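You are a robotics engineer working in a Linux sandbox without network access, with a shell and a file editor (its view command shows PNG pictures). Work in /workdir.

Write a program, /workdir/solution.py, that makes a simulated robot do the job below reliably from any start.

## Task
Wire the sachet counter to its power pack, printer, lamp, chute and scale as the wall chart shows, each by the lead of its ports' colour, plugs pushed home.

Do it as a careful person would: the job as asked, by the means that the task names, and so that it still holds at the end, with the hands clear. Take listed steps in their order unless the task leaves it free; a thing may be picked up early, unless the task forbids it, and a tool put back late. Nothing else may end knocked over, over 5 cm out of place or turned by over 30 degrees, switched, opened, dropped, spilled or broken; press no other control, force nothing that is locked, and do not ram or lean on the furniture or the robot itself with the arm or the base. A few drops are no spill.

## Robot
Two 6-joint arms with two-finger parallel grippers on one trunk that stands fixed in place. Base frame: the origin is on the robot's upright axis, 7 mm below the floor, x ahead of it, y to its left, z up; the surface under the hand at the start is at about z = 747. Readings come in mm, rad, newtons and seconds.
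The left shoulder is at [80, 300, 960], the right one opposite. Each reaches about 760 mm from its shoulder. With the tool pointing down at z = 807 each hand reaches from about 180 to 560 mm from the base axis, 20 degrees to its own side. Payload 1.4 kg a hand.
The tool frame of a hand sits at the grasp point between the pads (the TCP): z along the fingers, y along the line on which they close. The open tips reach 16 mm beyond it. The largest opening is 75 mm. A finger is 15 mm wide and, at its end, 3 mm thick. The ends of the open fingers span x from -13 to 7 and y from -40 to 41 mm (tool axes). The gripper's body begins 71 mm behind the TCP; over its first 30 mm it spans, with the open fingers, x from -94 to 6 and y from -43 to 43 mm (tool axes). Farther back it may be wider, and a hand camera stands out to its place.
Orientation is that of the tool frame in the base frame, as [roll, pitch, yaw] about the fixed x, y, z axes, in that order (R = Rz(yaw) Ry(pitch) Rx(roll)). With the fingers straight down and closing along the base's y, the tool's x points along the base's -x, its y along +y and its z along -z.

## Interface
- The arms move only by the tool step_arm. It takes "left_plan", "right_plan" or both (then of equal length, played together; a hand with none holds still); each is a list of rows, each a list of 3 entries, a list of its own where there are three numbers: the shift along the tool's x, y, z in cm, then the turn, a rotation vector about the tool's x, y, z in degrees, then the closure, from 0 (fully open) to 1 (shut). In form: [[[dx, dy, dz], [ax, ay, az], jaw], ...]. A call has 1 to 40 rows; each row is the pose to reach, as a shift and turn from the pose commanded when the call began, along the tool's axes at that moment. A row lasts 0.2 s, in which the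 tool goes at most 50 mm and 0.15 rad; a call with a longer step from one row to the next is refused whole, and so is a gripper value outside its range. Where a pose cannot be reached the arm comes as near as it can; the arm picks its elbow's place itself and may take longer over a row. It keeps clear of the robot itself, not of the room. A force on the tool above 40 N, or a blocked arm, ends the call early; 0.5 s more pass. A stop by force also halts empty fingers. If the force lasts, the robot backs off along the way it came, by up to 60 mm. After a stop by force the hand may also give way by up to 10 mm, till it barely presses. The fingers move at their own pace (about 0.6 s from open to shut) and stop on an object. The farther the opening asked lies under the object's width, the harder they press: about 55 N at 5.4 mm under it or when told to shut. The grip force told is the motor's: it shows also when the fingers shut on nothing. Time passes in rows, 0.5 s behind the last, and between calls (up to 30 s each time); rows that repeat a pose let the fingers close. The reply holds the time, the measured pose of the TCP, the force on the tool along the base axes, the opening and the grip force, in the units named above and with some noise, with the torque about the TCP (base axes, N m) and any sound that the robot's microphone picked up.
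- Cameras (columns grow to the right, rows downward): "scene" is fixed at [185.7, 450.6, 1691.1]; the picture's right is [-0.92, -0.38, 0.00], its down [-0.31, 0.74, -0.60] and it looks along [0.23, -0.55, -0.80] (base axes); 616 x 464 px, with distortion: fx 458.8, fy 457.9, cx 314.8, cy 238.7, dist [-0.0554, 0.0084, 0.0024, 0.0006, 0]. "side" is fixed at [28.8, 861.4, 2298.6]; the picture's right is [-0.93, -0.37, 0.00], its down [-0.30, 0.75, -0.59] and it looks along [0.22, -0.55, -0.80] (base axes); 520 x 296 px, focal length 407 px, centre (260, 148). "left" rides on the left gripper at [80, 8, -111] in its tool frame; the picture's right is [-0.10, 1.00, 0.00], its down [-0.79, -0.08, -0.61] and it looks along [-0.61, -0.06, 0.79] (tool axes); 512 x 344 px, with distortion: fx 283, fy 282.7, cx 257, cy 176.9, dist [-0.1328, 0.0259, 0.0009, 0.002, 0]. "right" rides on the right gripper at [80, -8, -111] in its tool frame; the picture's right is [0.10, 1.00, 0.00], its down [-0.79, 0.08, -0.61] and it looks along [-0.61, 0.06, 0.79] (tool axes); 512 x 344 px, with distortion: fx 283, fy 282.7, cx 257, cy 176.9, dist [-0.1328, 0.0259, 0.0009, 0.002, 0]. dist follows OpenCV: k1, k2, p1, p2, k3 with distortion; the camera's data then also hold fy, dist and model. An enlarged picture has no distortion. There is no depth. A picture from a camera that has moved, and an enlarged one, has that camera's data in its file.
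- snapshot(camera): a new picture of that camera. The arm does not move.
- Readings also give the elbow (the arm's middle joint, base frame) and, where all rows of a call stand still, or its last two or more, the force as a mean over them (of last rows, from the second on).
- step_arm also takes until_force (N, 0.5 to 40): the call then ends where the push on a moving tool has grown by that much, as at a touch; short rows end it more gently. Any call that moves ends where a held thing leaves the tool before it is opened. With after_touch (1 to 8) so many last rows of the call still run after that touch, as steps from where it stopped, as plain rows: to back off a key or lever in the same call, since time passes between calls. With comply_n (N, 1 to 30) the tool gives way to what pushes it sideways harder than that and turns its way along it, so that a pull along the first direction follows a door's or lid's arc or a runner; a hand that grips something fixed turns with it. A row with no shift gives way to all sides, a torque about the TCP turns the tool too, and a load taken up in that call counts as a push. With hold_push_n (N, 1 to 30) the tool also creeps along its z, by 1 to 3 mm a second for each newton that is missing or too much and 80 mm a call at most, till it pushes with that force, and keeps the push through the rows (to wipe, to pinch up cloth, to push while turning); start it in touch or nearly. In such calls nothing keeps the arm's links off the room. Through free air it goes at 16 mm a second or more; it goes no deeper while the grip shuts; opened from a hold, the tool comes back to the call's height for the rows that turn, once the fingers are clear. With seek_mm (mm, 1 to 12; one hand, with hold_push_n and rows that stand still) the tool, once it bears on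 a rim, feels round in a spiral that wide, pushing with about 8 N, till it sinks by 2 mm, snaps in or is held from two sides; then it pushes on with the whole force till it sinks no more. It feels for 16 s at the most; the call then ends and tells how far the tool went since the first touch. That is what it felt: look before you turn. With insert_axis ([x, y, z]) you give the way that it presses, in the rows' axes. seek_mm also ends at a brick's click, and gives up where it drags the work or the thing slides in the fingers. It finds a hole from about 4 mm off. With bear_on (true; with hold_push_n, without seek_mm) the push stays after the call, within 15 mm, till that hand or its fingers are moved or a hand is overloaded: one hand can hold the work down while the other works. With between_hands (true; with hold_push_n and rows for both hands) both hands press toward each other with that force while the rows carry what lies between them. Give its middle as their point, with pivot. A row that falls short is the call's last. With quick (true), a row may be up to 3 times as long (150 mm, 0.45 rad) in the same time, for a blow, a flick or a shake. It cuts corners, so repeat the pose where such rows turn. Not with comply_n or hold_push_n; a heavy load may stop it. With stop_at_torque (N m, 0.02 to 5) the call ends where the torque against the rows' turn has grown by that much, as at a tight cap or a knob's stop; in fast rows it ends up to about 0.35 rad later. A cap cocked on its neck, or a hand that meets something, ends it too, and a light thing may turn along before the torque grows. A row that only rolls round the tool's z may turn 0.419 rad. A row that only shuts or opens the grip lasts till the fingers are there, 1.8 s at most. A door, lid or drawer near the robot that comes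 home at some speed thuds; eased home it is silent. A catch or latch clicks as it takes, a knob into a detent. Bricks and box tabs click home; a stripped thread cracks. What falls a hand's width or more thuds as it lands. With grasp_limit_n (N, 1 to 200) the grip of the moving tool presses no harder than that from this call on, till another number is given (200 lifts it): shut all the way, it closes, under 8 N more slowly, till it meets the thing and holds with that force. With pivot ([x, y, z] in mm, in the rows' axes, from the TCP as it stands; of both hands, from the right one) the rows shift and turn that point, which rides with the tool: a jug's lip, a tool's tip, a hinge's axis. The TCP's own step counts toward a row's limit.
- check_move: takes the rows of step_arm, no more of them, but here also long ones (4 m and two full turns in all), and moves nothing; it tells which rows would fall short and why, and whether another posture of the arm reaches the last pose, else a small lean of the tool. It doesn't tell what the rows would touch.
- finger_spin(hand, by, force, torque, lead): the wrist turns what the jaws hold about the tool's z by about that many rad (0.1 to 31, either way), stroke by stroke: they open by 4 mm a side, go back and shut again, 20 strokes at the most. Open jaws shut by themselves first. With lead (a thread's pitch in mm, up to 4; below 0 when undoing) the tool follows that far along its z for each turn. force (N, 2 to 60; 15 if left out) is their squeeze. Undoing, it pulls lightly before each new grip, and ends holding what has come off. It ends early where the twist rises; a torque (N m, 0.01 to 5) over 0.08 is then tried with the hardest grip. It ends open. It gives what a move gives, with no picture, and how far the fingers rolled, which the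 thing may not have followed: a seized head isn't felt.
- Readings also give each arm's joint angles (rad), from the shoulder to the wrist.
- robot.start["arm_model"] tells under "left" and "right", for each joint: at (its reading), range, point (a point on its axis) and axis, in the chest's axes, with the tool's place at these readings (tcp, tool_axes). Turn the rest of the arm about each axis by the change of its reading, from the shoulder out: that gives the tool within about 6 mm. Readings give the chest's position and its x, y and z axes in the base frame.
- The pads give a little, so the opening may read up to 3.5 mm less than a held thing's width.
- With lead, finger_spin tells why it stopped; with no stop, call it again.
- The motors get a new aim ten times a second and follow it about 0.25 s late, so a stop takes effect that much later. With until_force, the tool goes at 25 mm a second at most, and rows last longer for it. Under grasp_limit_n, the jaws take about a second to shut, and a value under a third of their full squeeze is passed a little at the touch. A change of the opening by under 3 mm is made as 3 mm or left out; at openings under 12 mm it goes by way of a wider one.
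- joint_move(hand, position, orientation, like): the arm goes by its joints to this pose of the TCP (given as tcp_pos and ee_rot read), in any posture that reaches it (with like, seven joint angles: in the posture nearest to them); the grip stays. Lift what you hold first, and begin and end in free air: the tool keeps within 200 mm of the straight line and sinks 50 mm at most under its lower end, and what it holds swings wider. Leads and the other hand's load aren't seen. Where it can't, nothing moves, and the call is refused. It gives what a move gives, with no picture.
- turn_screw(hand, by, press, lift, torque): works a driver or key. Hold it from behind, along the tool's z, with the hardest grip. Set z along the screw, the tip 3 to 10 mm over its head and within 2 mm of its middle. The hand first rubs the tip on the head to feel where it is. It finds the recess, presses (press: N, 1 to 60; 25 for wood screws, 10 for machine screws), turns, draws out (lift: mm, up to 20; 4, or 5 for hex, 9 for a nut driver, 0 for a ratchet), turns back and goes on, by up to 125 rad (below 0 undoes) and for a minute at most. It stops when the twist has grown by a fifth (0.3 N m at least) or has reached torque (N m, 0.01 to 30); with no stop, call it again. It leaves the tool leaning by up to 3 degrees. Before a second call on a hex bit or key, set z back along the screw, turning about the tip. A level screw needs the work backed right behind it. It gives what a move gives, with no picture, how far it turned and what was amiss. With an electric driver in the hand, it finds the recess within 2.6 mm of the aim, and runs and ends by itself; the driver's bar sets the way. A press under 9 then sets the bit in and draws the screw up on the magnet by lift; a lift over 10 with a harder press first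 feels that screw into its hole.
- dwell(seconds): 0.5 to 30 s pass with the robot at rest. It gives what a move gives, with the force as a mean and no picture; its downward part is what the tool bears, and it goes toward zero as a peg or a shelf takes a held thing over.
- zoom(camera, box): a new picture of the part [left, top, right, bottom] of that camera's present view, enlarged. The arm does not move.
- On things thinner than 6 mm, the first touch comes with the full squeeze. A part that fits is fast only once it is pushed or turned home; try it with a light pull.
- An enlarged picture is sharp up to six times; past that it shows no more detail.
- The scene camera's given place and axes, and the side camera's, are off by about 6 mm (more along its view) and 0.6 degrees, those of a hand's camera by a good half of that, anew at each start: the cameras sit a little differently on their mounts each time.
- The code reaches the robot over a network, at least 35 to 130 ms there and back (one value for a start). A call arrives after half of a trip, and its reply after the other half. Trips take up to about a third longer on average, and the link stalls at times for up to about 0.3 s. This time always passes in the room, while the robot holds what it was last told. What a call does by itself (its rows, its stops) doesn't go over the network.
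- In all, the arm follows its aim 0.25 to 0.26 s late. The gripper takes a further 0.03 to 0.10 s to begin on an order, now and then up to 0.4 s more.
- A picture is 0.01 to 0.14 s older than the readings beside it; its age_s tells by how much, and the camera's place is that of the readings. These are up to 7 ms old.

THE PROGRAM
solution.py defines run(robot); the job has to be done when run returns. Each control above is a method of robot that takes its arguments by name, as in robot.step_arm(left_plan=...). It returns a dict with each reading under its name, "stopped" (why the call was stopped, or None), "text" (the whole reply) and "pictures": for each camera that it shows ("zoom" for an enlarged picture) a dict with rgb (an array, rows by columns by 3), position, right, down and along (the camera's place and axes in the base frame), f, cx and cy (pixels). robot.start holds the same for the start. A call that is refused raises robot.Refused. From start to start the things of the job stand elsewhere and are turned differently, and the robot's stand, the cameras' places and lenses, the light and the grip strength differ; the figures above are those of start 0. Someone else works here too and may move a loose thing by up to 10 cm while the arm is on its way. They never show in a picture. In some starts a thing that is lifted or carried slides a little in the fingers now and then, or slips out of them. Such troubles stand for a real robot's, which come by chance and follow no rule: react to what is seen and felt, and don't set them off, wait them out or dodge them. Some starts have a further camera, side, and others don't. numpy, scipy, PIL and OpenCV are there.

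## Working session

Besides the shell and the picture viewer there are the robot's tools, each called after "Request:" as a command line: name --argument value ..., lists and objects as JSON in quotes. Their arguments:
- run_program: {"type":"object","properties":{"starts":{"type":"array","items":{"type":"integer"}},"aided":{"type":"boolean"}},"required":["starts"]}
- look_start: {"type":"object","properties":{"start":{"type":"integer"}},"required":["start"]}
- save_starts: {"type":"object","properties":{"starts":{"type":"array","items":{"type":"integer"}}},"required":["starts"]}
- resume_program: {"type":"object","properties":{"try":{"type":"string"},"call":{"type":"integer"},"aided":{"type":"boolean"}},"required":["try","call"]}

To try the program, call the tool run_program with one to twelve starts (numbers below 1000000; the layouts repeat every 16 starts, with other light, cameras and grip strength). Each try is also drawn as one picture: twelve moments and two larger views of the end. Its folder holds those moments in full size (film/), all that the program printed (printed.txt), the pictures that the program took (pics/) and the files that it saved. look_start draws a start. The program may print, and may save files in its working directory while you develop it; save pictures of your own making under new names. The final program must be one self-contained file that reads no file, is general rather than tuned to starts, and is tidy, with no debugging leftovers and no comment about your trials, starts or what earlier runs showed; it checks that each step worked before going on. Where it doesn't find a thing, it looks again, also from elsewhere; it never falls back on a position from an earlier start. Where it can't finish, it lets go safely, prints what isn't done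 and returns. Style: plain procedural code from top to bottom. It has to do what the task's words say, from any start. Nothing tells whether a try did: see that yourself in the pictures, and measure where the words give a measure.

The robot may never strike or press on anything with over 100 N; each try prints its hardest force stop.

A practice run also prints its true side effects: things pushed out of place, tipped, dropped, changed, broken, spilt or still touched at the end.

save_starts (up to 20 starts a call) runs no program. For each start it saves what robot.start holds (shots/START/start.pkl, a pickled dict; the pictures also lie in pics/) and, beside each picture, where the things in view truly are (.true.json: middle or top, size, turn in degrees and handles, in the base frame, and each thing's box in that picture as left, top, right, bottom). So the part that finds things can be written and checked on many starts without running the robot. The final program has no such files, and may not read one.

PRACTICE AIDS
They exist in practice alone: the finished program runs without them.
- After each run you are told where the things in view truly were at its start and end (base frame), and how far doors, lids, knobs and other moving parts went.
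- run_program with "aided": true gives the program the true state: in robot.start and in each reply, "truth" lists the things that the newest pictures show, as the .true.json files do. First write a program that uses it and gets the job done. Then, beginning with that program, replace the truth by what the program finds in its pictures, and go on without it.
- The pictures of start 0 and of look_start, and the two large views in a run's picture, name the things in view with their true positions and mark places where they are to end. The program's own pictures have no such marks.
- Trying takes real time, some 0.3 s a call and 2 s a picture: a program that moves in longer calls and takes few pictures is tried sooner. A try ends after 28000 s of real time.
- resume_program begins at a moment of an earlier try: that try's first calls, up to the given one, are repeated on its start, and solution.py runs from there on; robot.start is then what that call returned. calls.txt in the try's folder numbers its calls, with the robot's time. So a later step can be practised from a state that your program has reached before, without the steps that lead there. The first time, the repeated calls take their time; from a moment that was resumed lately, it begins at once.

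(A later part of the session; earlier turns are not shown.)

```bash
cd /workdir && ls src && wc -l src/[a-f]_*.py src/dev.py && cat src/[a-f]_*.py src/dev.py > solution.py && python3 -c "import ast;ast.parse(open('solution.py').read())" && cat lg.sh && cat src/dev.py
```

```text
a_base.py
b_cal.py
c_plan.py
d_see.py
dev.py
e1.py
e2.py
e3.py
e4.py
e5.py
e6.py
e7.py
e8.py
e9.py
e_grip.py
f_plan.py
kin0.py
mot0.py
vis0.py
x1.py
  335 src/a_base.py
  347 src/b_cal.py
  142 src/c_plan.py
  249 src/d_see.py
  285 src/e_grip.py
  271 src/f_plan.py
   78 src/dev.py
 1707 total
#!/bin/bash
# lg.sh run pattern [width] [first call] [last call]   (never more than 70 lines)
awk -F'[|\\]]' -v a=${4:-0} -v b=${5:-999999} '$2>=a && $2<=b' runs/$1/log.txt | grep -h "$2" | sed -e 's/  */ /g' -e 's/\[ /[/g' -e 's/ \]/]/g' -e 's/\(\.[0-9]\)[0-9]\([] ]\)/\1\2/g' -e 's/array//g' -e 's/\.,/,/g' -e 's/^\[[0-9.]*|/[/' | cut -c1-${3:-150} | head -${N:-70}
import pickle, time, os
np.set_printoptions(precision=2, suppress=True, linewidth=200, legacy="1.25")
DEV = {"n": 0, "log": None}
def dev_print(*a):
    if DEV["log"] is None: DEV["log"] = open("log.txt", "a")
    print("[%s|%d]" % (S["reply"].get("t"), DEV["n"]), *[round(float(x), 2) if isinstance(x, (float, np.floating)) else x for x in a], file=DEV["log"], flush=True)
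def dev_state():
    return {k: v for k, v in S.items() if k not in ("robot", "lens", "map")}
def dev_reply(r):
    DEV["n"] += 1
    extra = [l for l in r["text"].split("\n") if not l.startswith(("left_", "right_", "t:", "chest", "left joints", "right joints", "stops so far", "hardest"))]
    if extra: dev_print("   >>", extra)
    with open("replies.pkl", "ab") as f: pickle.dump((DEV["n"], dict(S["aim"]), {k: v for k, v in r.items() if k not in ("pictures", "text")}), f)
def dev_picture(hand, picture):
    DEV["n"] += 1
    if not os.path.exists("lens.pkl"): pickle.dump(S["lens"], open("lens.pkl", "wb"))
    st = dev_state(); st["reply"] = {k: v for k, v in S["reply"].items() if k not in ("pictures", "text")}
    with open("shots.pkl", "ab") as f: pickle.dump((DEV["n"], hand, {k: v for k, v in picture.items() if k != "rgb"}, st), f)
def dev_truth(colour, near=None):
    ts = [t for t in S["reply"].get("truth") or [] if t["name"] == colour + " plug"]
    out = []
    for t in ts:
        heading = t["yaw"] + 90 - np.degrees(S["cal"][0])
        p = apply(inv(bench_in_base(S["cal"])), t["centre"]) - (PIN[colour] - BOOT) / 2 * np.array([np.cos(np.radians(heading)), np.sin(np.radians(heading)), 0])
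        out.append(np.r_[p, wrap(heading), t["tilt"]])
    if near is not None and out: return min(out, key=lambda o: np.linalg.norm(o[:2] - near[:2]))
    return out
def dev_save(name, rgb):
    os.makedirs("dbg", exist_ok=True)
    cv2.imwrite("dbg/%04d_%s.jpg" % (DEV["n"], name), np.clip(rgb, 0, 255).astype(np.uint8)[:, :, ::-1], [cv2.IMWRITE_JPEG_QUALITY, 92])
def dev_map_image(views, clouds, plugs=(), lines=(), marks=()):
    grid = map_grid(); a = np.zeros(grid.shape); best = np.zeros(grid.shape[:2])
    for view in views:
        shade, ground, seen, _ = top_view(view, grid)
        w = np.minimum(cv2.distanceTransform(np.uint8(seen), cv2.DIST_L2, 3), 30) / np.linalg.norm(grid - view["camera"][:3, 3], axis=2) ** 2
        a[w > best] = np.clip(120 * np.exp(shade - ground), 0, 255)[w > best]; best = np.maximum(best, w)
    b = np.ascontiguousarray(np.full(a.shape, 110.0) * (best > 0)[..., None]); a = np.ascontiguousarray(a)
    px = lambda p: np.round(np.asarray(p)[..., :2] - MAP_CORNER).astype(np.int32)
    for c, rgb in zip(COLOURS, [(0, 0, 0), (255, 255, 255), (255, 220, 0), (255, 0, 0), (0, 60, 255)]):
        for p in px(clouds[c]): b[max(p[1] - 1, 0):p[1] + 1, max(p[0] - 1, 0):p[0] + 1] = rgb
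    for line in lines: cv2.polylines(b, [px(line)], False, (0, 255, 255), 1)
    shape = [[-16, 11, 0], [16, 11, 0], [30, 0, 0], [16, -11, 0], [-16, -11, 0]]
    for p in plugs: cv2.polylines(a, [px(apply(p, shape))], True, (0, 255, 0), 1)
    for p in marks: cv2.polylines(a, [px(apply(p, 0.7 * np.array(shape)))], True, (255, 0, 255), 2)
    return [np.ascontiguousarray(i.transpose(1, 0, 2)[::-1, ::-1]).astype(np.uint8) for i in (a, b)]
def dev_resume(robot, folder, n):
    with open("/workdir/runs/%s/shots.pkl" % folder, "rb") as f:
        while True:
            k, hand, pic, st = pickle.load(f)
            if k > n: break
    assert k == n + 1
    S.clear(); S.update(st); S["robot"] = robot; S["reply"] = robot.start; DEV["n"] = n
    S["lens"] = pickle.load(open("/workdir/runs/%s/lens.pkl" % folder, "rb"))
def dev_overlay(view, colour, plugs):
    im = view["image"]; im = np.clip(255 * (im / np.percentile(im, 99)) ** 0.7, 0, 255).astype(np.uint8).copy()
    for plug, rgb in zip(plugs, [(0, 255, 0), (255, 0, 255)]):
        for p in project(view, view["camera"], apply(plug, plug_edges(colour, apply(inv(plug), view["camera"][:3, 3])).mean(0))):
            cv2.circle(im, tuple(int(round(x * 16)) for x in p), 16, rgb, -1, cv2.LINE_AA, 4)
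    return im[::-1, ::-1].copy()
def dev_fit(views, colour, guess, plug, match):
    dev_print("  fit", colour, gap(inv(guess) @ plug, np.eye(4)) * [57.3, 57.3, 57.3, 1, 1, 1], match)
    dev_save("fit", np.hstack([dev_overlay(v, colour, [plug]) for v in views]))
def dev_check(hand, path, text):
    DEV["n"] += 1
    if "fall short" in text or DEV["n"] < 14: dev_print("   check", text[:200], [int(clearance(hand, q, 17)) for q in path])
def dev_move(views, clouds, ends, move):
    marks = [] if move is None else [move["thing"]] + ([move["target"]] if move["target"] is not None else [])
    if move: dev_print("MOVE", move["hand"], move["colour"], move["port"], "behind", move["behind"], [np.r_[m[:2, 3], heading_of(m)].round() for m in marks], "grip", np.round(move["grip"][:3, 2], 1), round(move["cost"]))
    DEV["map"] = np.hstack(dev_map_image(views, clouds, [e["plug"] for e in ends if e["plug"] is not None], [e["line"] for e in ends], marks))
    dev_save("map", DEV["map"])

import builtins
def print(*a, **k):
    first = a[0] if a and isinstance(a[0], str) else ""
    if first == "Setback:": DEV["setbacks"] = DEV.get("setbacks", 0) + 1
    elif not first.startswith("Not done") and "plugs are home" not in first: builtins.print(*a, **k)
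def dev_end(home):
    builtins.print("home", len(home), "plugged", len(S["plugged"]), "setbacks", DEV.get("setbacks", 0))
```

```bash
cd /workdir && cat src/a_base.py
```

```text
"""Wires the sachet counter to its five devices, each by the lead of its ports' colour.

Lengths are in mm. Most poses are given in the bench frame: its origin is the counter's middle
port, x points into the devices, y to the left and z up. The joint readings are some degrees
off, so both arms are first calibrated against the port plates, and every grasp and every
insertion is then guided by the hand's own camera.
"""
import itertools

import cv2
import numpy as np
from scipy.ndimage import uniform_filter
from scipy.optimize import least_squares
from scipy.sparse.csgraph import connected_components, dijkstra
from scipy.spatial import cKDTree
from scipy.spatial.distance import cdist
from scipy.spatial.transform import Rotation
from scipy.special import ndtr

# The robot.
SIDE = {"left": 1.0, "right": -1.0}
UPPER_ARM, FOREARM, WRIST_LINK, FOREARM_BEND = 264.0, 252.24, 74.0, 0.24017
WRIST = np.array([-44.0, 0.0, -166.3])
JOINT_MIN = np.array([-2.583, -1.535, 0.45, -1.535, 0.035, -2.059])
JOINT_MAX = np.array([3.019, 2.059, 3.054, 1.535, 3.106, 2.059])
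FRICTION = np.array([0.0045, 0.013, 0.011, 0.012, 0.009, 0.008])  # lag of each joint, rad
STIFFNESS = np.array([80.0, 80.0, 80.0, 10.0, 10.0, 10.0]) * 1000  # of each joint, N mm / rad
GIVE = np.array([0.15, 0.07, 0.07, 0.02, 0.02, 0.02])  # the share of that bending which the readings miss
STRAIN = 0.42  # a joint that stays farther from its aim counts as blocked, rad
OPEN = 75.0
FINGER_TIP = (6.0, 1.85, 15.6)  # x, y beyond the pad, z
FINGER = [(16, -5, 3), (-3, -26, 8), (-30, -58, 20), (-50, -94, 28), (-65, -94, 28)]  # z, x, thickness
TRUNK_FRONT, TRUNK_MIDDLE, TRUNK_HALF = 156.0, 821.0, 37.0  # the shelf that carries the arms
WIDE = (40, 0, 472, 290)

# The devices.
COLOURS = ["black", "white", "yellow", "red", "blue"]  # the chart's order, left to right on the counter
DEVICES = ["power pack", "printer", "lamp", "chute", "scale"]
PORT_PITCH = 50.0
PLATE = 14.35  # half the side of a port's plate
HOLE = {"black": (3.7, 3.7, 3.7), "white": (7.0, 3.15, 0.3), "yellow": (2.6, 2.6, 2.6),
        "red": (2.6, 2.6, 2.6), "blue": (6.8, 5.0, 0.3)}  # half width, half height, corner radius
HUE = {"yellow": 47, "red": 2, "blue": 222}
TABLE = -40.0
WEIGHTS = (-40.0, 42.0)  # the check weights stand beyond this x, and this far left of the power pack's port
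MAP_CORNER = np.array([-310.0, -540.0])

# The plugs, in a frame at the middle of the body with x towards the pin.
BODY, BOOT, RADIUS, CORNER, BOOT_RADII = 14.0, 10.0, 6.5, 2.0, (2.8, 4.1)
PIN_SECTION = {"black": (2.75, 2.75, 2.75), "white": (6.1, 2.25, 0.3), "yellow": (1.75, 1.75, 1.75),
               "red": (1.75, 1.75, 1.75), "blue": (5.9, 4.1, 0.3)}
PIN = {"black": 10.0, "white": 9.0, "yellow": 14.0, "red": 14.0, "blue": 13.0}
WIDTH = {"black": 13.0, "white": 17.0, "yellow": 13.0, "red": 13.0, "blue": 17.0}
CONTRAST = {"black": 1.0, "white": 0.32, "yellow": 1.1, "red": 1.0, "blue": 0.8}  # against the table, as a log ratio
CORD = 2.0  # radius
LEAD = 425.0  # from plug to plug
HANG = 190.0  # the length over which a plugged cord comes down to the table
STEP = 5.0
LEAN = 42.0  # the hand's pitch for plugging in: less, and it meets the counter; more, the table
TIPS = np.array([2.0, 0.0, 14.0])
KNUCKLE = np.array([-92.0, 0.0, -71.0])  # the part of the hand that comes nearest to the counter
LIFT = 62.0
TILTS = [(0, 0), (15, 0), (-15, 0), (30, 0), (0, 12), (0, -12), (0, 22), (0, -22), (20, 22), (20, -22)]  # pitch, roll

# The calibration vector: the bench's yaw and place, each port's y and, for each hand, six
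# joint offsets, the turn of its camera and the play of its first joint.
PORT_Y = 4
HAND_AT = {"left": 14, "right": 24}
PRIOR = np.r_[0.5, [200.0] * 3, [0.01] * 5, [4.0] * 5, ([0.04] * 6 + [0.004] * 3 + [0.002]) * 2]

S = {}  # what is known about this run


class Trouble(Exception):
    """A step did not work."""


# ---------------------------------------------------------------- geometry

def turn(axis, angle):
    c, s = np.cos(angle), np.sin(angle)
    return np.array({"x": [[1, 0, 0], [0, c, -s], [0, s, c]],
                     "y": [[c, 0, s], [0, 1, 0], [-s, 0, c]],
                     "z": [[c, -s, 0], [s, c, 0], [0, 0, 1]]}[axis])


def pose(rotation, place):
    T = np.eye(4)
    T[:3, :3], T[:3, 3] = rotation, place
    return T


def inv(T):
    return pose(T[:3, :3].T, -T[:3, :3].T @ T[:3, 3])


def apply(T, points):
    return np.asarray(points) @ T[:3, :3].T + T[:3, 3]


def nudge(T, step):
    """T turned about its own origin by step[:3] and shifted by step[3:]."""
    return pose(cv2.Rodrigues(np.array(step[:3], float))[0] @ T[:3, :3], T[:3, 3] + step[3:])


def gap(T, start):
    """The nudge that takes start to T."""
    return np.r_[Rotation.from_matrix(T[:3, :3] @ start[:3, :3].T).as_rotvec(), T[:3, 3] - start[:3, 3]]


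def shifted(T, x=0.0, y=0.0, z=0.0):
    return pose(T[:3, :3], T[:3, 3] + [x, y, z])


def tool(heading, pitch, place):
    """A tool pose; pitch is the forward lean of the fingers from straight down. Degrees."""
    return pose(turn("z", np.radians(heading)) @ turn("y", np.pi - np.radians(pitch)), place)


def wrap(degrees):
    return (degrees + 180) % 360 - 180


def bearing(vectors):
    return np.degrees(np.arctan2(vectors[..., 1], vectors[..., 0]))


def box_distance(y, z, half_y, half_z, radius):
    u, v = np.abs(y) - half_y + radius, np.abs(z) - half_z + radius
    return np.hypot(np.maximum(u, 0), np.maximum(v, 0)) + np.minimum(np.maximum(u, v), 0) - radius


# ---------------------------------------------------------------- the arms

def forward(hand, q):
    s = SIDE[hand]
    swing = turn("z", -s * q[0])
    angles = np.array([q[1], q[1] + q[2] - FOREARM_BEND, q[1] + q[2] + q[3]])
    links = np.array([UPPER_ARM, FOREARM, WRIST_LINK])
    wrist = swing @ [20 + links @ np.sin(angles), 0, links @ np.cos(angles)]
    R = swing @ turn("y", angles[2]) @ turn("x", -s * (q[4] - np.pi / 2)) @ turn("z", -s * q[5])
    return pose(R, wrist + [60, 300 * s, 960] - R @ WRIST)


def inverse(hand, T):
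    """The joint angles for a base-frame pose; beyond the reach, the elbow comes out straight."""
    s = SIDE[hand]
    wrist = apply(T, WRIST) - [60, 300 * s, 960]
    swing = np.arctan2(wrist[1], wrist[0])
    R = turn("z", -swing) @ T[:3, :3]
    lean = np.arctan2(R[0, 2], R[2, 2]) % (2 * np.pi)
    x = np.hypot(wrist[0], wrist[1]) - 20 - WRIST_LINK * np.sin(lean)
    z = wrist[2] - WRIST_LINK * np.cos(lean)
    bend = np.arccos(np.clip((x * x + z * z - UPPER_ARM ** 2 - FOREARM ** 2) / (2 * UPPER_ARM * FOREARM), -1, 1))
    upper = np.arctan2(x, z) - np.arctan2(FOREARM * np.sin(bend), UPPER_ARM + FOREARM * np.cos(bend))
    return np.array([-s * swing, upper, bend + FOREARM_BEND, lean - upper - bend - FOREARM_BEND,
                     np.pi / 2 + s * np.arcsin(R[1, 2]), -s * np.arctan2(R[1, 0], R[1, 1])])


def joint_room(q):
    return min((q - JOINT_MIN).min(), (JOINT_MAX - q).min())


def read_pose(hand):
    reply = S["reply"]
    return pose(Rotation.from_euler("xyz", reply[hand + "_ee_rot"]).as_matrix(), reply[hand + "_tcp_pos"])


def read_joints(hand):
    return inverse(hand, read_pose(hand))


def bench_in_base(cal):
    return pose(turn("z", cal[0]), cal[1:4])


def sag(q):
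    """How far the arm's own weight bends it beyond the readings."""
    upper, fore, lean = q[1], q[1] + q[2] - FOREARM_BEND, q[1] + q[2] + q[3]
    wrist = np.sin(lean) * (1 + np.sin(q[4])) / 2 - 0.2 * np.cos(lean)
    elbow = 0.3 * wrist + np.sin(fore)
    return np.array([0, 0.0055 * (elbow + 1.5 * np.sin(upper)), 0.0055 * elbow, 0.008 * wrist, 0, 0])


def true_pose(hand, q, cal=None, slack=0.0):
    """Where the tool is in the bench frame when the joints read q."""
    cal = S["cal"] if cal is None else cal
    own = cal[HAND_AT[hand]:]
    q = q + own[:6] + sag(q)
    q[0] -= own[9] * slack
    return inv(bench_in_base(cal)) @ forward(hand, q)


def joints_for(hand, T):
    """The readings at which the tool is at the bench-frame pose T."""
    q = inverse(hand, bench_in_base(S["cal"]) @ T) - S["cal"][HAND_AT[hand]:][:6]
    return q - sag(q)


def slopes(hand, q, point):
    """How the tool turns, and how a point of it moves, with each joint."""
    offset = pose(np.eye(3), point)
    T = true_pose(hand, q) @ offset
    return np.array([gap(true_pose(hand, q + 1e-5 * step) @ offset, T) / 1e-5 for step in np.eye(6)]).T


def here(hand):
    q = read_joints(hand)
    lag = S["aim"][hand] - q
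    return true_pose(hand, q - GIVE * (lag - np.clip(lag, -FRICTION, FRICTION)), slack=S["slack"][hand])


def camera_mount(hand, cal=None):
    """The camera in the tool frame."""
    own = (S["cal"] if cal is None else cal)[HAND_AT[hand]:]
    R, tip = cv2.Rodrigues(own[6:9].copy())[0], np.array([FINGER_TIP[0], 0, FINGER_TIP[2]])
    return pose(R, tip - R @ tip) @ S["mount"][hand]


def take_reply(reply):
    before = {hand: read_joints(hand)[0] for hand in SIDE}
    S["reply"] = reply
    S["snaps"] += "snap" in reply["text"]
    for hand in SIDE:
        moved = read_joints(hand)[0] - before[hand]
        S["slack"][hand] = np.clip(S["slack"][hand] + moved / 0.003, -1, 1)
    dev_reply(reply)  # DEV


def rows_for(hand, path):
    start = inv(forward(hand, S["aim"][hand]))
    steps = [gap(start @ forward(hand, q), np.eye(4)) for q in path]
    return [[list(x[3:] / 10), list(np.degrees(x[:3])), 1 - S["opening"][hand] / OPEN] for x in steps]


def play(hand, path):
    """Sends the arm through a list of joint aims; tells whether it went through them all."""
    for first in range(0, len(path), 20):
        part = path[first:first + 20]
        reply = S["robot"].step_arm(**{hand + "_plan": rows_for(hand, part)})
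        S["aim"][hand] = part[-1]
        take_reply(reply)
        if S["reply"]["stopped"] or "out of reach" in S["reply"]["text"]:
            S["aim"][hand] = read_joints(hand)
            S["stopped"].add(hand)
            return False
    return True


def go(hand, path):
    if min(joint_room(q) for q in path) < -0.01 or not play(hand, path):
        raise Trouble("the %s arm did not get through" % hand)


def between(hand, q0, q1, mm=25.0, rad=0.11):
    """Rows from q0 to q1, straight in the joints."""
    count = 1
    while True:
        path = [q0 + (q1 - q0) * k / count for k in range(count + 1)]
        poses = [forward(hand, q) for q in path]
        steps = np.array([gap(b, a) for a, b in zip(poses, poses[1:])])
        excess = max(np.linalg.norm(steps[:, 3:], axis=1).max() / mm, np.linalg.norm(steps[:, :3], axis=1).max() / rad)
        if excess <= 1:
            return path[1:]
        count = int(count * excess) + 1


def straight(hand, start, goal, mm=25.0, rad=0.11):
    """Rows along a straight line between two bench-frame poses."""
    step = gap(goal, start)
    count = int(max(np.linalg.norm(step[3:]) / mm, np.linalg.norm(step[:3]) / rad)) + 1
    return [joints_for(hand, nudge(start, step * k / count)) for k in range(1, count + 1)]


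def glide(hand, goal, mm=25.0):
    go(hand, straight(hand, true_pose(hand, S["aim"][hand]), goal, mm))


def steer(hand, goal, point):
    """One move of a point of the tool to a nearby pose.

    A joint sticks until its aim is well ahead and then jumps, so each one either stays or makes
    at least that jump. How far the joints trail their aims is learnt on the way.
    """
    q, offset, weight = read_joints(hand), pose(np.eye(3), point), np.array([45, 45, 45, 1, 1, 1])
    J, miss = weight[:, None] * slopes(hand, q, point), weight * gap(goal @ offset, here(hand) @ offset)
    scatter = (0.25 * FRICTION * np.linalg.norm(J, axis=0)) ** 2
    options = []
    for moving in list(itertools.product((0, 1), repeat=6))[1:]:
        step = np.linalg.lstsq(J * moving, miss, rcond=None)[0]
        options.append(np.sign(step) * np.maximum(np.abs(step), 0.7 * FRICTION) * moving)
    step = min(options, key=lambda step: np.sum((J @ step - miss) ** 2) + scatter @ (step != 0))
    sides, trail = ((step > 0).astype(int), np.arange(6)), S["trail"][hand]
    aim = q + step + np.sign(step) * trail[sides]
    go(hand, between(hand, S["aim"][hand], aim, 15.0))
    lag = np.clip((aim - read_joints(hand)) * np.sign(step), 0.3 * FRICTION, 2.2 * FRICTION)
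    dev_print("    steer", (step * 1000).round(), ((read_joints(hand) - q) * 1000).round(), gap(here(hand) @ offset, goal @ offset) * [57, 57, 57, 1, 1, 1])  # DEV
    return sides, (lag - trail[sides]) * (step != 0)


def settle(hand, goal, point, within, tries=5):
    """Brings a point of the tool to its place in a nearby pose, in free air."""
    for _ in range(tries):
        if np.linalg.norm((apply(goal, point) - apply(here(hand), point)) / within) < 1:
            break
        sides, surprise = steer(hand, goal, point)
        S["trail"][hand][sides] += 0.3 * surprise


def press(hand, T, point, force, rows=2):
    """Strains the joints so that the tool keeps the pose T while a point of it presses with a force, in N."""
    q = joints_for(hand, T)
    strain = (1 + GIVE) * (slopes(hand, q, point)[3:].T @ force) / STIFFNESS
    aim = q + strain * STRAIN / max(STRAIN, np.abs(strain).max())
    return play(hand, between(hand, S["aim"][hand], aim, 18.0) + [aim] * rows)


def press_harder(hand, force):
    """Lets the robot itself raise the push towards the devices, beyond what strained joints may give."""
    forwards = true_pose(hand, S["aim"][hand])[0, :3]
    rows = rows_for(hand, [S["aim"][hand]] * 15)
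    take_reply(S["robot"].step_arm(**{hand + "_plan": rows}, hold_push_n=force, insert_axis=list(forwards)))
    S["stopped"].add(hand)


def felt_push(hand):
    return -(turn("z", -S["cal"][0]) @ S["reply"][hand + "_wrist_force"])[0]


def set_fingers(hand, opening):
    S["opening"][hand] = opening
    play(hand, [S["aim"][hand]] * 2)
    return S["reply"][hand + "_width"]
```

```bash
cd /workdir && cat src/e_grip.py
```

```text
# ---------------------------------------------------------------- taking and laying down

def grip_pose(pitch, along, roll=0, flip=0, radius=RADIUS, opening=0.0):
    """The tool in the frame of a thing that lies on the table, with the open fingers touching the table."""
    lean, tilt = np.radians(pitch), np.radians(roll)
    height = 6.5 * abs(np.sin(lean)) + 16 * np.cos(lean) - radius / np.cos(tilt) + (opening / 2 + 3) * abs(np.tan(tilt))
    return pose(turn("x", tilt), [along, 0, 0]) @ tool(flip, pitch, [0, 0, height])


def plugging_grip():
    return grip_pose(LEAN, -12.5)


def opening_for(colour, behind):
    """How far the fingers open to take a lead this far behind its plug."""
    return 15.0 if behind else WIDTH[colour] + 12


def above(T, height=LIFT):
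    """A pose over T; a hand that leans aside draws back along that lean."""
    aside = T[:3, 1] * T[2, 1]
    return shifted(T, -height * aside[0], -height * aside[1], height)


def ports_of(colour):
    """The ports that a lead is plugged into."""
    return [port for port in S["plugged"] if COLOURS[port % 5] == colour]


def tether_of(colour, behind=0.0):
    """Where a lead is already plugged in, and how far from there the hand may carry it."""
    return (cord_start(ports_of(colour)[0]), LEAD - behind - 65) if ports_of(colour) else None


def apart_from(plug, colour, points):
    """The points that do not belong to this plug."""
    x, y, _ = apply(inv(plug), points).T
    return points[box_distance(x - PIN[colour] / 2, y, BODY + PIN[colour] / 2, WIDTH[colour] / 2, 1) > 2]


def free_room(colour, thing, behind, grip, clouds):
    """How far the other leads stay from a grasp. Those that hang in the air are less surely placed."""
    others = np.concatenate([apart_from(thing, colour, clouds[other]) if other in ("black", "white") and not behind else clouds[other]
                             for other in clouds if other != colour])
    doubt = np.clip((others[:, 2] - TABLE - 8) / 2, 0, 5)
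    return (distance_to(thing @ grip, opening_for(colour, behind), others) - doubt).min(initial=50.0)


def sight_plug(hand, colour, guess, spread, reach):
    """Takes a close picture of a plug; gives its pose and the line of sight."""
    view = look_at(hand, guess[:3, 3], reach)
    plug, match = fit_plug(view, colour, guess, spread)
    if match < 0.8:
        plug, match = max((plug, match), fit_plug(view, colour, guess, 2 * np.array(spread)), key=lambda fit: fit[1])
    if match < 0.6:
        raise Trouble("the %s plug is not where it was expected" % colour)
    ray = plug[:3, 3] - view["camera"][:3, 3]
    return plug, ray / np.linalg.norm(ray)


def find_again(move):
    """Looks from close by for the plug or piece of cord that is to be taken."""
    hand, colour, thing = move["hand"], move["colour"], move["thing"]
    layers, clouds = make_map([look_at(hand, thing[:3, 3], 70)])
    found = [cord_at(clouds[colour], thing[:2, 3], heading_of(thing))] if move["behind"] else find_plugs(layers, colour)
    for now in found:
        if now is not None and np.linalg.norm(gap(now, thing) * [40, 40, 40, 1, 1, 1]) < 22:
            dev_print("  again", gap(now, thing)[2:5] * [57, 1, 1], free_room(colour, now, move["behind"], move["grip"], clouds))  # DEV
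            if free_room(colour, now, move["behind"], move["grip"], clouds) < -2:
                raise Trouble("another lead is in the way of the %s one" % colour)
            return now
    raise Trouble("the %s lead has moved" % colour)


def check_held(hand, colour, behind=0.0):
    least, most = (0.9, 2 * CORD + 1) if behind else (WIDTH[colour] - 3.5, WIDTH[colour] + 1)
    if not least < S["reply"][hand + "_width"] < most:
        raise Trouble("the fingers do not hold the %s lead" % colour)


def pick_up(move, thing):
    """Lowers the fingers to the table around a thing, shuts and lifts them. Gives the thing in the tool frame."""
    hand, goal = move["hand"], thing @ move["grip"]
    if room_at(hand, goal, S["opening"][hand]) < 0:
        raise Trouble("no room to take the %s lead" % move["colour"])
    settle(hand, above(goal, 16), TIPS, [1.8, 1.8, 4])
    steer(hand, shifted(goal, z=2), TIPS)
    settle(hand, shifted(goal, z=1), TIPS, [2, 2, 4], 2)
    press(hand, goal, TIPS, [0, 0, -5 if move["behind"] else -3.5])
    dev_print("  down", gap(here(hand), goal) * [57, 57, 57, 1, 1, 1])  # DEV
    set_fingers(hand, 0.0)
    along = apply(move["grip"] @ inv(here(hand)), thing[:3, 3])[0]
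    dev_print("  shut", S["reply"][hand + "_width"], along)  # DEV
    check_held(hand, move["colour"], move["behind"])
    glide(hand, above(goal), 14)
    check_held(hand, move["colour"], move["behind"])
    return inv(move["grip"]) @ pose(np.eye(3), [along, 0, 0])


def shift_lead(move):
    """Takes a plug, or the cord behind it, from above and lays it where it is easier to get at."""
    hand, opening = move["hand"], opening_for(move["colour"], move["behind"])
    S["opening"][hand] = opening
    travel(hand, above(move["thing"] @ move["grip"]))
    pick_up(move, find_again(move))
    goal = move["target"] @ move["grip"]
    travel(hand, above(goal), tether_of(move["colour"], move["behind"]))
    glide(hand, above(goal, 14), 14)
    settle(hand, goal, TIPS, [8, 8, 3], 2)
    dev_print("  laid", gap(here(hand), goal) * [57, 57, 57, 1, 1, 1], S["reply"][hand + "_width"])  # DEV
    set_fingers(hand, opening)
    glide(hand, above(goal), 20)


# ---------------------------------------------------------------- plugging in

def sight_port(hand, port, plug):
    """Where this hand finds the port's seat, judged by the plates around it. plug hides a part of them."""
    view = look_at(hand, port_place(port), 70)
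    solids = [apply(seat(other), solid) for other in S["plugged"] for solid in plug_solids(COLOURS[other % 5])[:2]]
    solids += [apply(plug, solid) for solid in plug_solids(COLOURS[port % 5])]
    view["free"] *= 1 - cover(view, view["camera"], solids, 1.5)
    arm = np.eye(6)
    arm[3:, :3] = np.cross(np.eye(3), port_place(port) - view["camera"][:3, 3]).T
    prior, camera = arm.T @ np.diag(np.array([0.008, 0.008, 0.008, 3, 2, 2]) ** -2.0) @ arm, view["camera"]
    for blur in (3, 2, 2, 1, 1, 0, 0):
        plates = {other: match_plate(view, camera, port_place(other), COLOURS[other % 5], blur) for other in range(10)}
        plates = {other: plate for other, plate in plates.items()
                  if plate and plate["quality"] > (0.25 if blur else 0.6) and (other % 5 or blur < 3)}
        share = {other: 1.0 if other == port else 0.2 for other in plates}
        H = prior + sum(share[other] * plate["H"] for other, plate in plates.items())
        b = sum(share[other] * plate["b"] for other, plate in plates.items()) - prior @ gap(camera, view["camera"])
        camera = nudge(camera, np.linalg.solve(H, b))
    dev_print("  port", port, gap(view["camera"] @ inv(camera) @ seat(port), seat(port))[3:], {k: round(p["quality"], 2) for k, p in plates.items()})  # DEV
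    return view["camera"] @ inv(camera) @ seat(port)


def push_home(hand, home, tip, pin):
    """Pushes a plug that touches its port, harder and harder while it goes in, till it snaps home.

    Then it eases off, and tells how far the plug is short of its seat.
    """
    def short():
        return apply(home, tip)[0] - apply(here(hand), tip)[0]

    strained = 0
    for force in (5, 9, 13, 17, 21, 22, 27):
        if force > 13 and short() > pin - 2.5 or force > 21 and short() > 5.5 or short() < -8:
            break
        if force > 21:
            press_harder(hand, force)
        else:
            press(hand, shifted(home, x=min(5 - short(), 2)), tip, [force, 0, 0], 4)
            strained = force
        dev_print("  push", force, apply(here(hand), tip) - apply(home, tip) + [pin, 0, 0], turn("z", -S["cal"][0]) @ S["reply"][hand + "_wrist_force"], gap(here(hand), home)[:3] * 57)  # DEV
        if S["snaps"] or S["reply"]["stopped"] or S["reply"][hand + "_width"] < 2 * RADIUS - 3.5:
            break
    rest = shifted(home, *(apply(here(hand), tip) - apply(home, tip)))
    if hand not in S["stopped"]:
        press(hand, rest, tip, [1, 0, 0], 1)
    while hand in S["stopped"] and felt_push(hand) > 3 and strained > -15:
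        strained -= np.clip(felt_push(hand) / 2, 2, 8)
        press(hand, shifted(rest, x=5 * min(strained, 0)), tip, [max(strained, 0), 0, 0], 1)
        dev_print("  ease", strained, felt_push(hand), apply(here(hand), tip) - apply(home, tip) + [pin, 0, 0], gap(here(hand), home)[:3] * 57)  # DEV
    return short()


def leave_port(hand, port):
    S["plugged"] = sorted({*S["plugged"], port})
    set_fingers(hand, opening_for(COLOURS[port % 5], 0))
    glide(hand, shifted(here(hand), x=-25, z=45), 14)


def take_plug(move):
    """Takes a plug from behind, after two close looks from different sides. Gives it in the tool frame."""
    hand, colour = move["hand"], move["colour"]
    S["opening"][hand] = opening_for(colour, 0)
    travel(hand, best_pose(hand, [above(move["thing"] @ grip_pose(pitch, -13), 50 + pitch) for pitch in (15, 25, 35, LEAN)]))
    first, steep = sight_plug(hand, colour, find_again(move), [0.1, 2, 4, 4, 1.5, 0.1], 30)
    travel(hand, above(first @ move["grip"], 26))
    plug, flat = sight_plug(hand, colour, first, [3, 3, 1.5, 0.1, 2, 3.5], 26)
    along = np.linalg.lstsq(np.c_[flat, steep], first[:3, 3] - plug[:3, 3], rcond=None)[0][0]
    return pick_up(move, pose(turn("z", np.radians(heading_of(plug))), plug[:3, 3] + flat * np.clip(along, -7, 7)))


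def plug_in(hand, port, held):
    """Carries the held plug to its port, lines it up by sight and pushes it in."""
    colour, grip = COLOURS[port % 5], plugging_grip()
    before = best_pose(hand, [shifted(seat(port) @ inv(held), x=x) for x in (-55, -45, -35, -25)])
    away = min(PIN[colour] + 20, seat(port)[0, 3] - (before @ held)[0, 3])
    travel(hand, shifted(before, z=24), tether_of(colour))
    glide(hand, shifted(seat(port) @ inv(held), x=-away, z=-2), 10)
    for _ in range(5):
        check_held(hand, colour)
        plug, _ = sight_plug(hand, colour, here(hand) @ held, [1.5, 3, 0.8, 1, 0.5, 1.5], 19)
        held = inv(here(hand)) @ plug
        dev_print("  held", gap(grip @ held, np.eye(4)) * [57, 57, 57, 1, 1, 1], S["reply"][hand + "_width"])  # DEV
        home, tip = sight_port(hand, port, plug) @ inv(held), apply(held, [BODY + PIN[colour], 0, 0])
        if apply(home, KNUCKLE)[0] > 0 or np.abs(gap(grip @ held, np.eye(4))[:3]).max() > 0.2:
            raise Trouble("the %s plug sits askew in the fingers" % colour)
        S["snaps"] = 0
        settle(hand, shifted(home, x=-PIN[colour] - 3), tip, [2, 0.9, 0.9])
        steer(hand, shifted(home, x=-PIN[colour] + 2), tip)
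        dev_print("  touch", apply(here(hand), tip) - apply(home, tip) + [PIN[colour], 0, 0])  # DEV
        check_held(hand, colour)
        if push_home(hand, home, tip, PIN[colour]) < 5 or S["snaps"]:
            leave_port(hand, port)
            return S["snaps"] or check_port(port)
        if hand in S["stopped"]:
            break
        for pull in (4, 8, 12, 16):
            if apply(here(hand), tip)[0] > apply(home, tip)[0] - PIN[colour] + 2.5:
                press(hand, shifted(home, x=-PIN[colour]), tip, [-pull, 0, 0], 4)
                dev_print("  pull", pull, apply(here(hand), tip) - apply(home, tip) + [PIN[colour], 0, 0])  # DEV
        if apply(here(hand), tip)[0] > apply(home, tip)[0] - PIN[colour] + 2.5:
            push_home(hand, home, tip, PIN[colour])
            leave_port(hand, port)
            return check_port(port)
        glide(hand, shifted(home, x=-away), 7)
    raise Trouble("the %s plug does not go in" % colour)


def hands_for(port):
    """The hands that can plug into this port, the nearer one first."""
    home = seat(port) @ plugging_grip()
    able = [hand for hand in SIDE if joint_room(joints_for(hand, home)) > 0.15 and room_at(hand, shifted(home, x=-30), 17.0) > 5]
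    return sorted(able, key=lambda hand: abs(joints_for(hand, home)[0]))


def sight_seated(hand, port):
    """Looks at a port from above. Gives its seat and how far the plug stands out of it, or None without a plug."""
    y = port_place(port)[1]
    S["opening"][hand] = opening_for(COLOURS[port % 5], 0)
    travel(hand, best_pose(hand, [tool(0, pitch, [x, y, 70]) for pitch, x in ((0, -108), (12, -95), (25, -80), (LEAN, -60))]))
    home = sight_port(hand, port, seat(port))
    view = look_at(hand, home[:3, 3], 32)
    fits = [fit_plug(view, COLOURS[port % 5], shifted(home, x=-out), [0.5, 1, 1, 1.2, 0.4, 0.3]) for out in (0, 3, 6, 9)]
    plug, match = max(fits, key=lambda fit: fit[1])
    dev_print("seated", port, home[0, 3] - plug[0, 3], [round(fit[1], 2) for fit in fits])  # DEV
    return home, home[0, 3] - plug[0, 3] if match > 0.6 else None


def push_again(hand, port, home, out):
    """Grips a plug that stands out of its port and pushes it home."""
    colour, grip = COLOURS[port % 5], plugging_grip()
    travel(hand, shifted(home @ grip, x=-out - 20, z=35))
    settle(hand, shifted(home @ grip, x=-out - 4, z=16), TIPS, [2, 1.5, 3])
    settle(hand, shifted(home @ grip, x=-out), TIPS, [2, 1.2, 1.5])
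    set_fingers(hand, 0.0)
    check_held(hand, colour)
    S["snaps"] = 0
    push_home(hand, home @ grip, apply(inv(grip), [BODY + PIN[colour], 0, 0]), PIN[colour])
    leave_port(hand, port)


def check_port(port):
    """Makes sure that a plug is home, and forgets it if it has come out. Tells whether it is home."""
    hand = hands_for(port)[0]
    make_way_for(hand)
    home, out = sight_seated(hand, port)
    if out is not None and out > 1.8:
        push_again(hand, port, home, out)
        home, out = sight_seated(hand, port)
    if out is None:
        S["plugged"].remove(port)
    return out is not None and out <= 1.8


def let_go(hand):
    """After a mishap: puts down what the hand holds, opens it and draws it back."""
    if np.abs(S["aim"][hand] - park_joints(hand)).max() < 0.05:
        return
    now, width = here(hand), S["reply"][hand + "_width"]
    x, _, z = apply(now, TIPS)
    stops = [now]
    if S["opening"][hand] == 0 and width > 0.9 and z > TABLE + 15 and x < -2 * BODY - 2:
        stops += [shifted(now, x=min(0, -75 - x)), shifted(now, x=min(0, -75 - x), z=TABLE + 4 - z)]
    stops = [now] + [T for T in stops if room_at(hand, T, width) > 0]
    for T in stops:
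        play(hand, between(hand, S["aim"][hand], joints_for(hand, T), 15.0))
    set_fingers(hand, max(S["opening"][hand], width + 12))
    rise = best_pose(hand, [shifted(above(stops[-1], np.clip(40 - lowest(hand, stops[-1]), 10, 75)), x=x) for x in (0, -25, 25)])
    play(hand, between(hand, S["aim"][hand], joints_for(hand, rise), 15.0))
```

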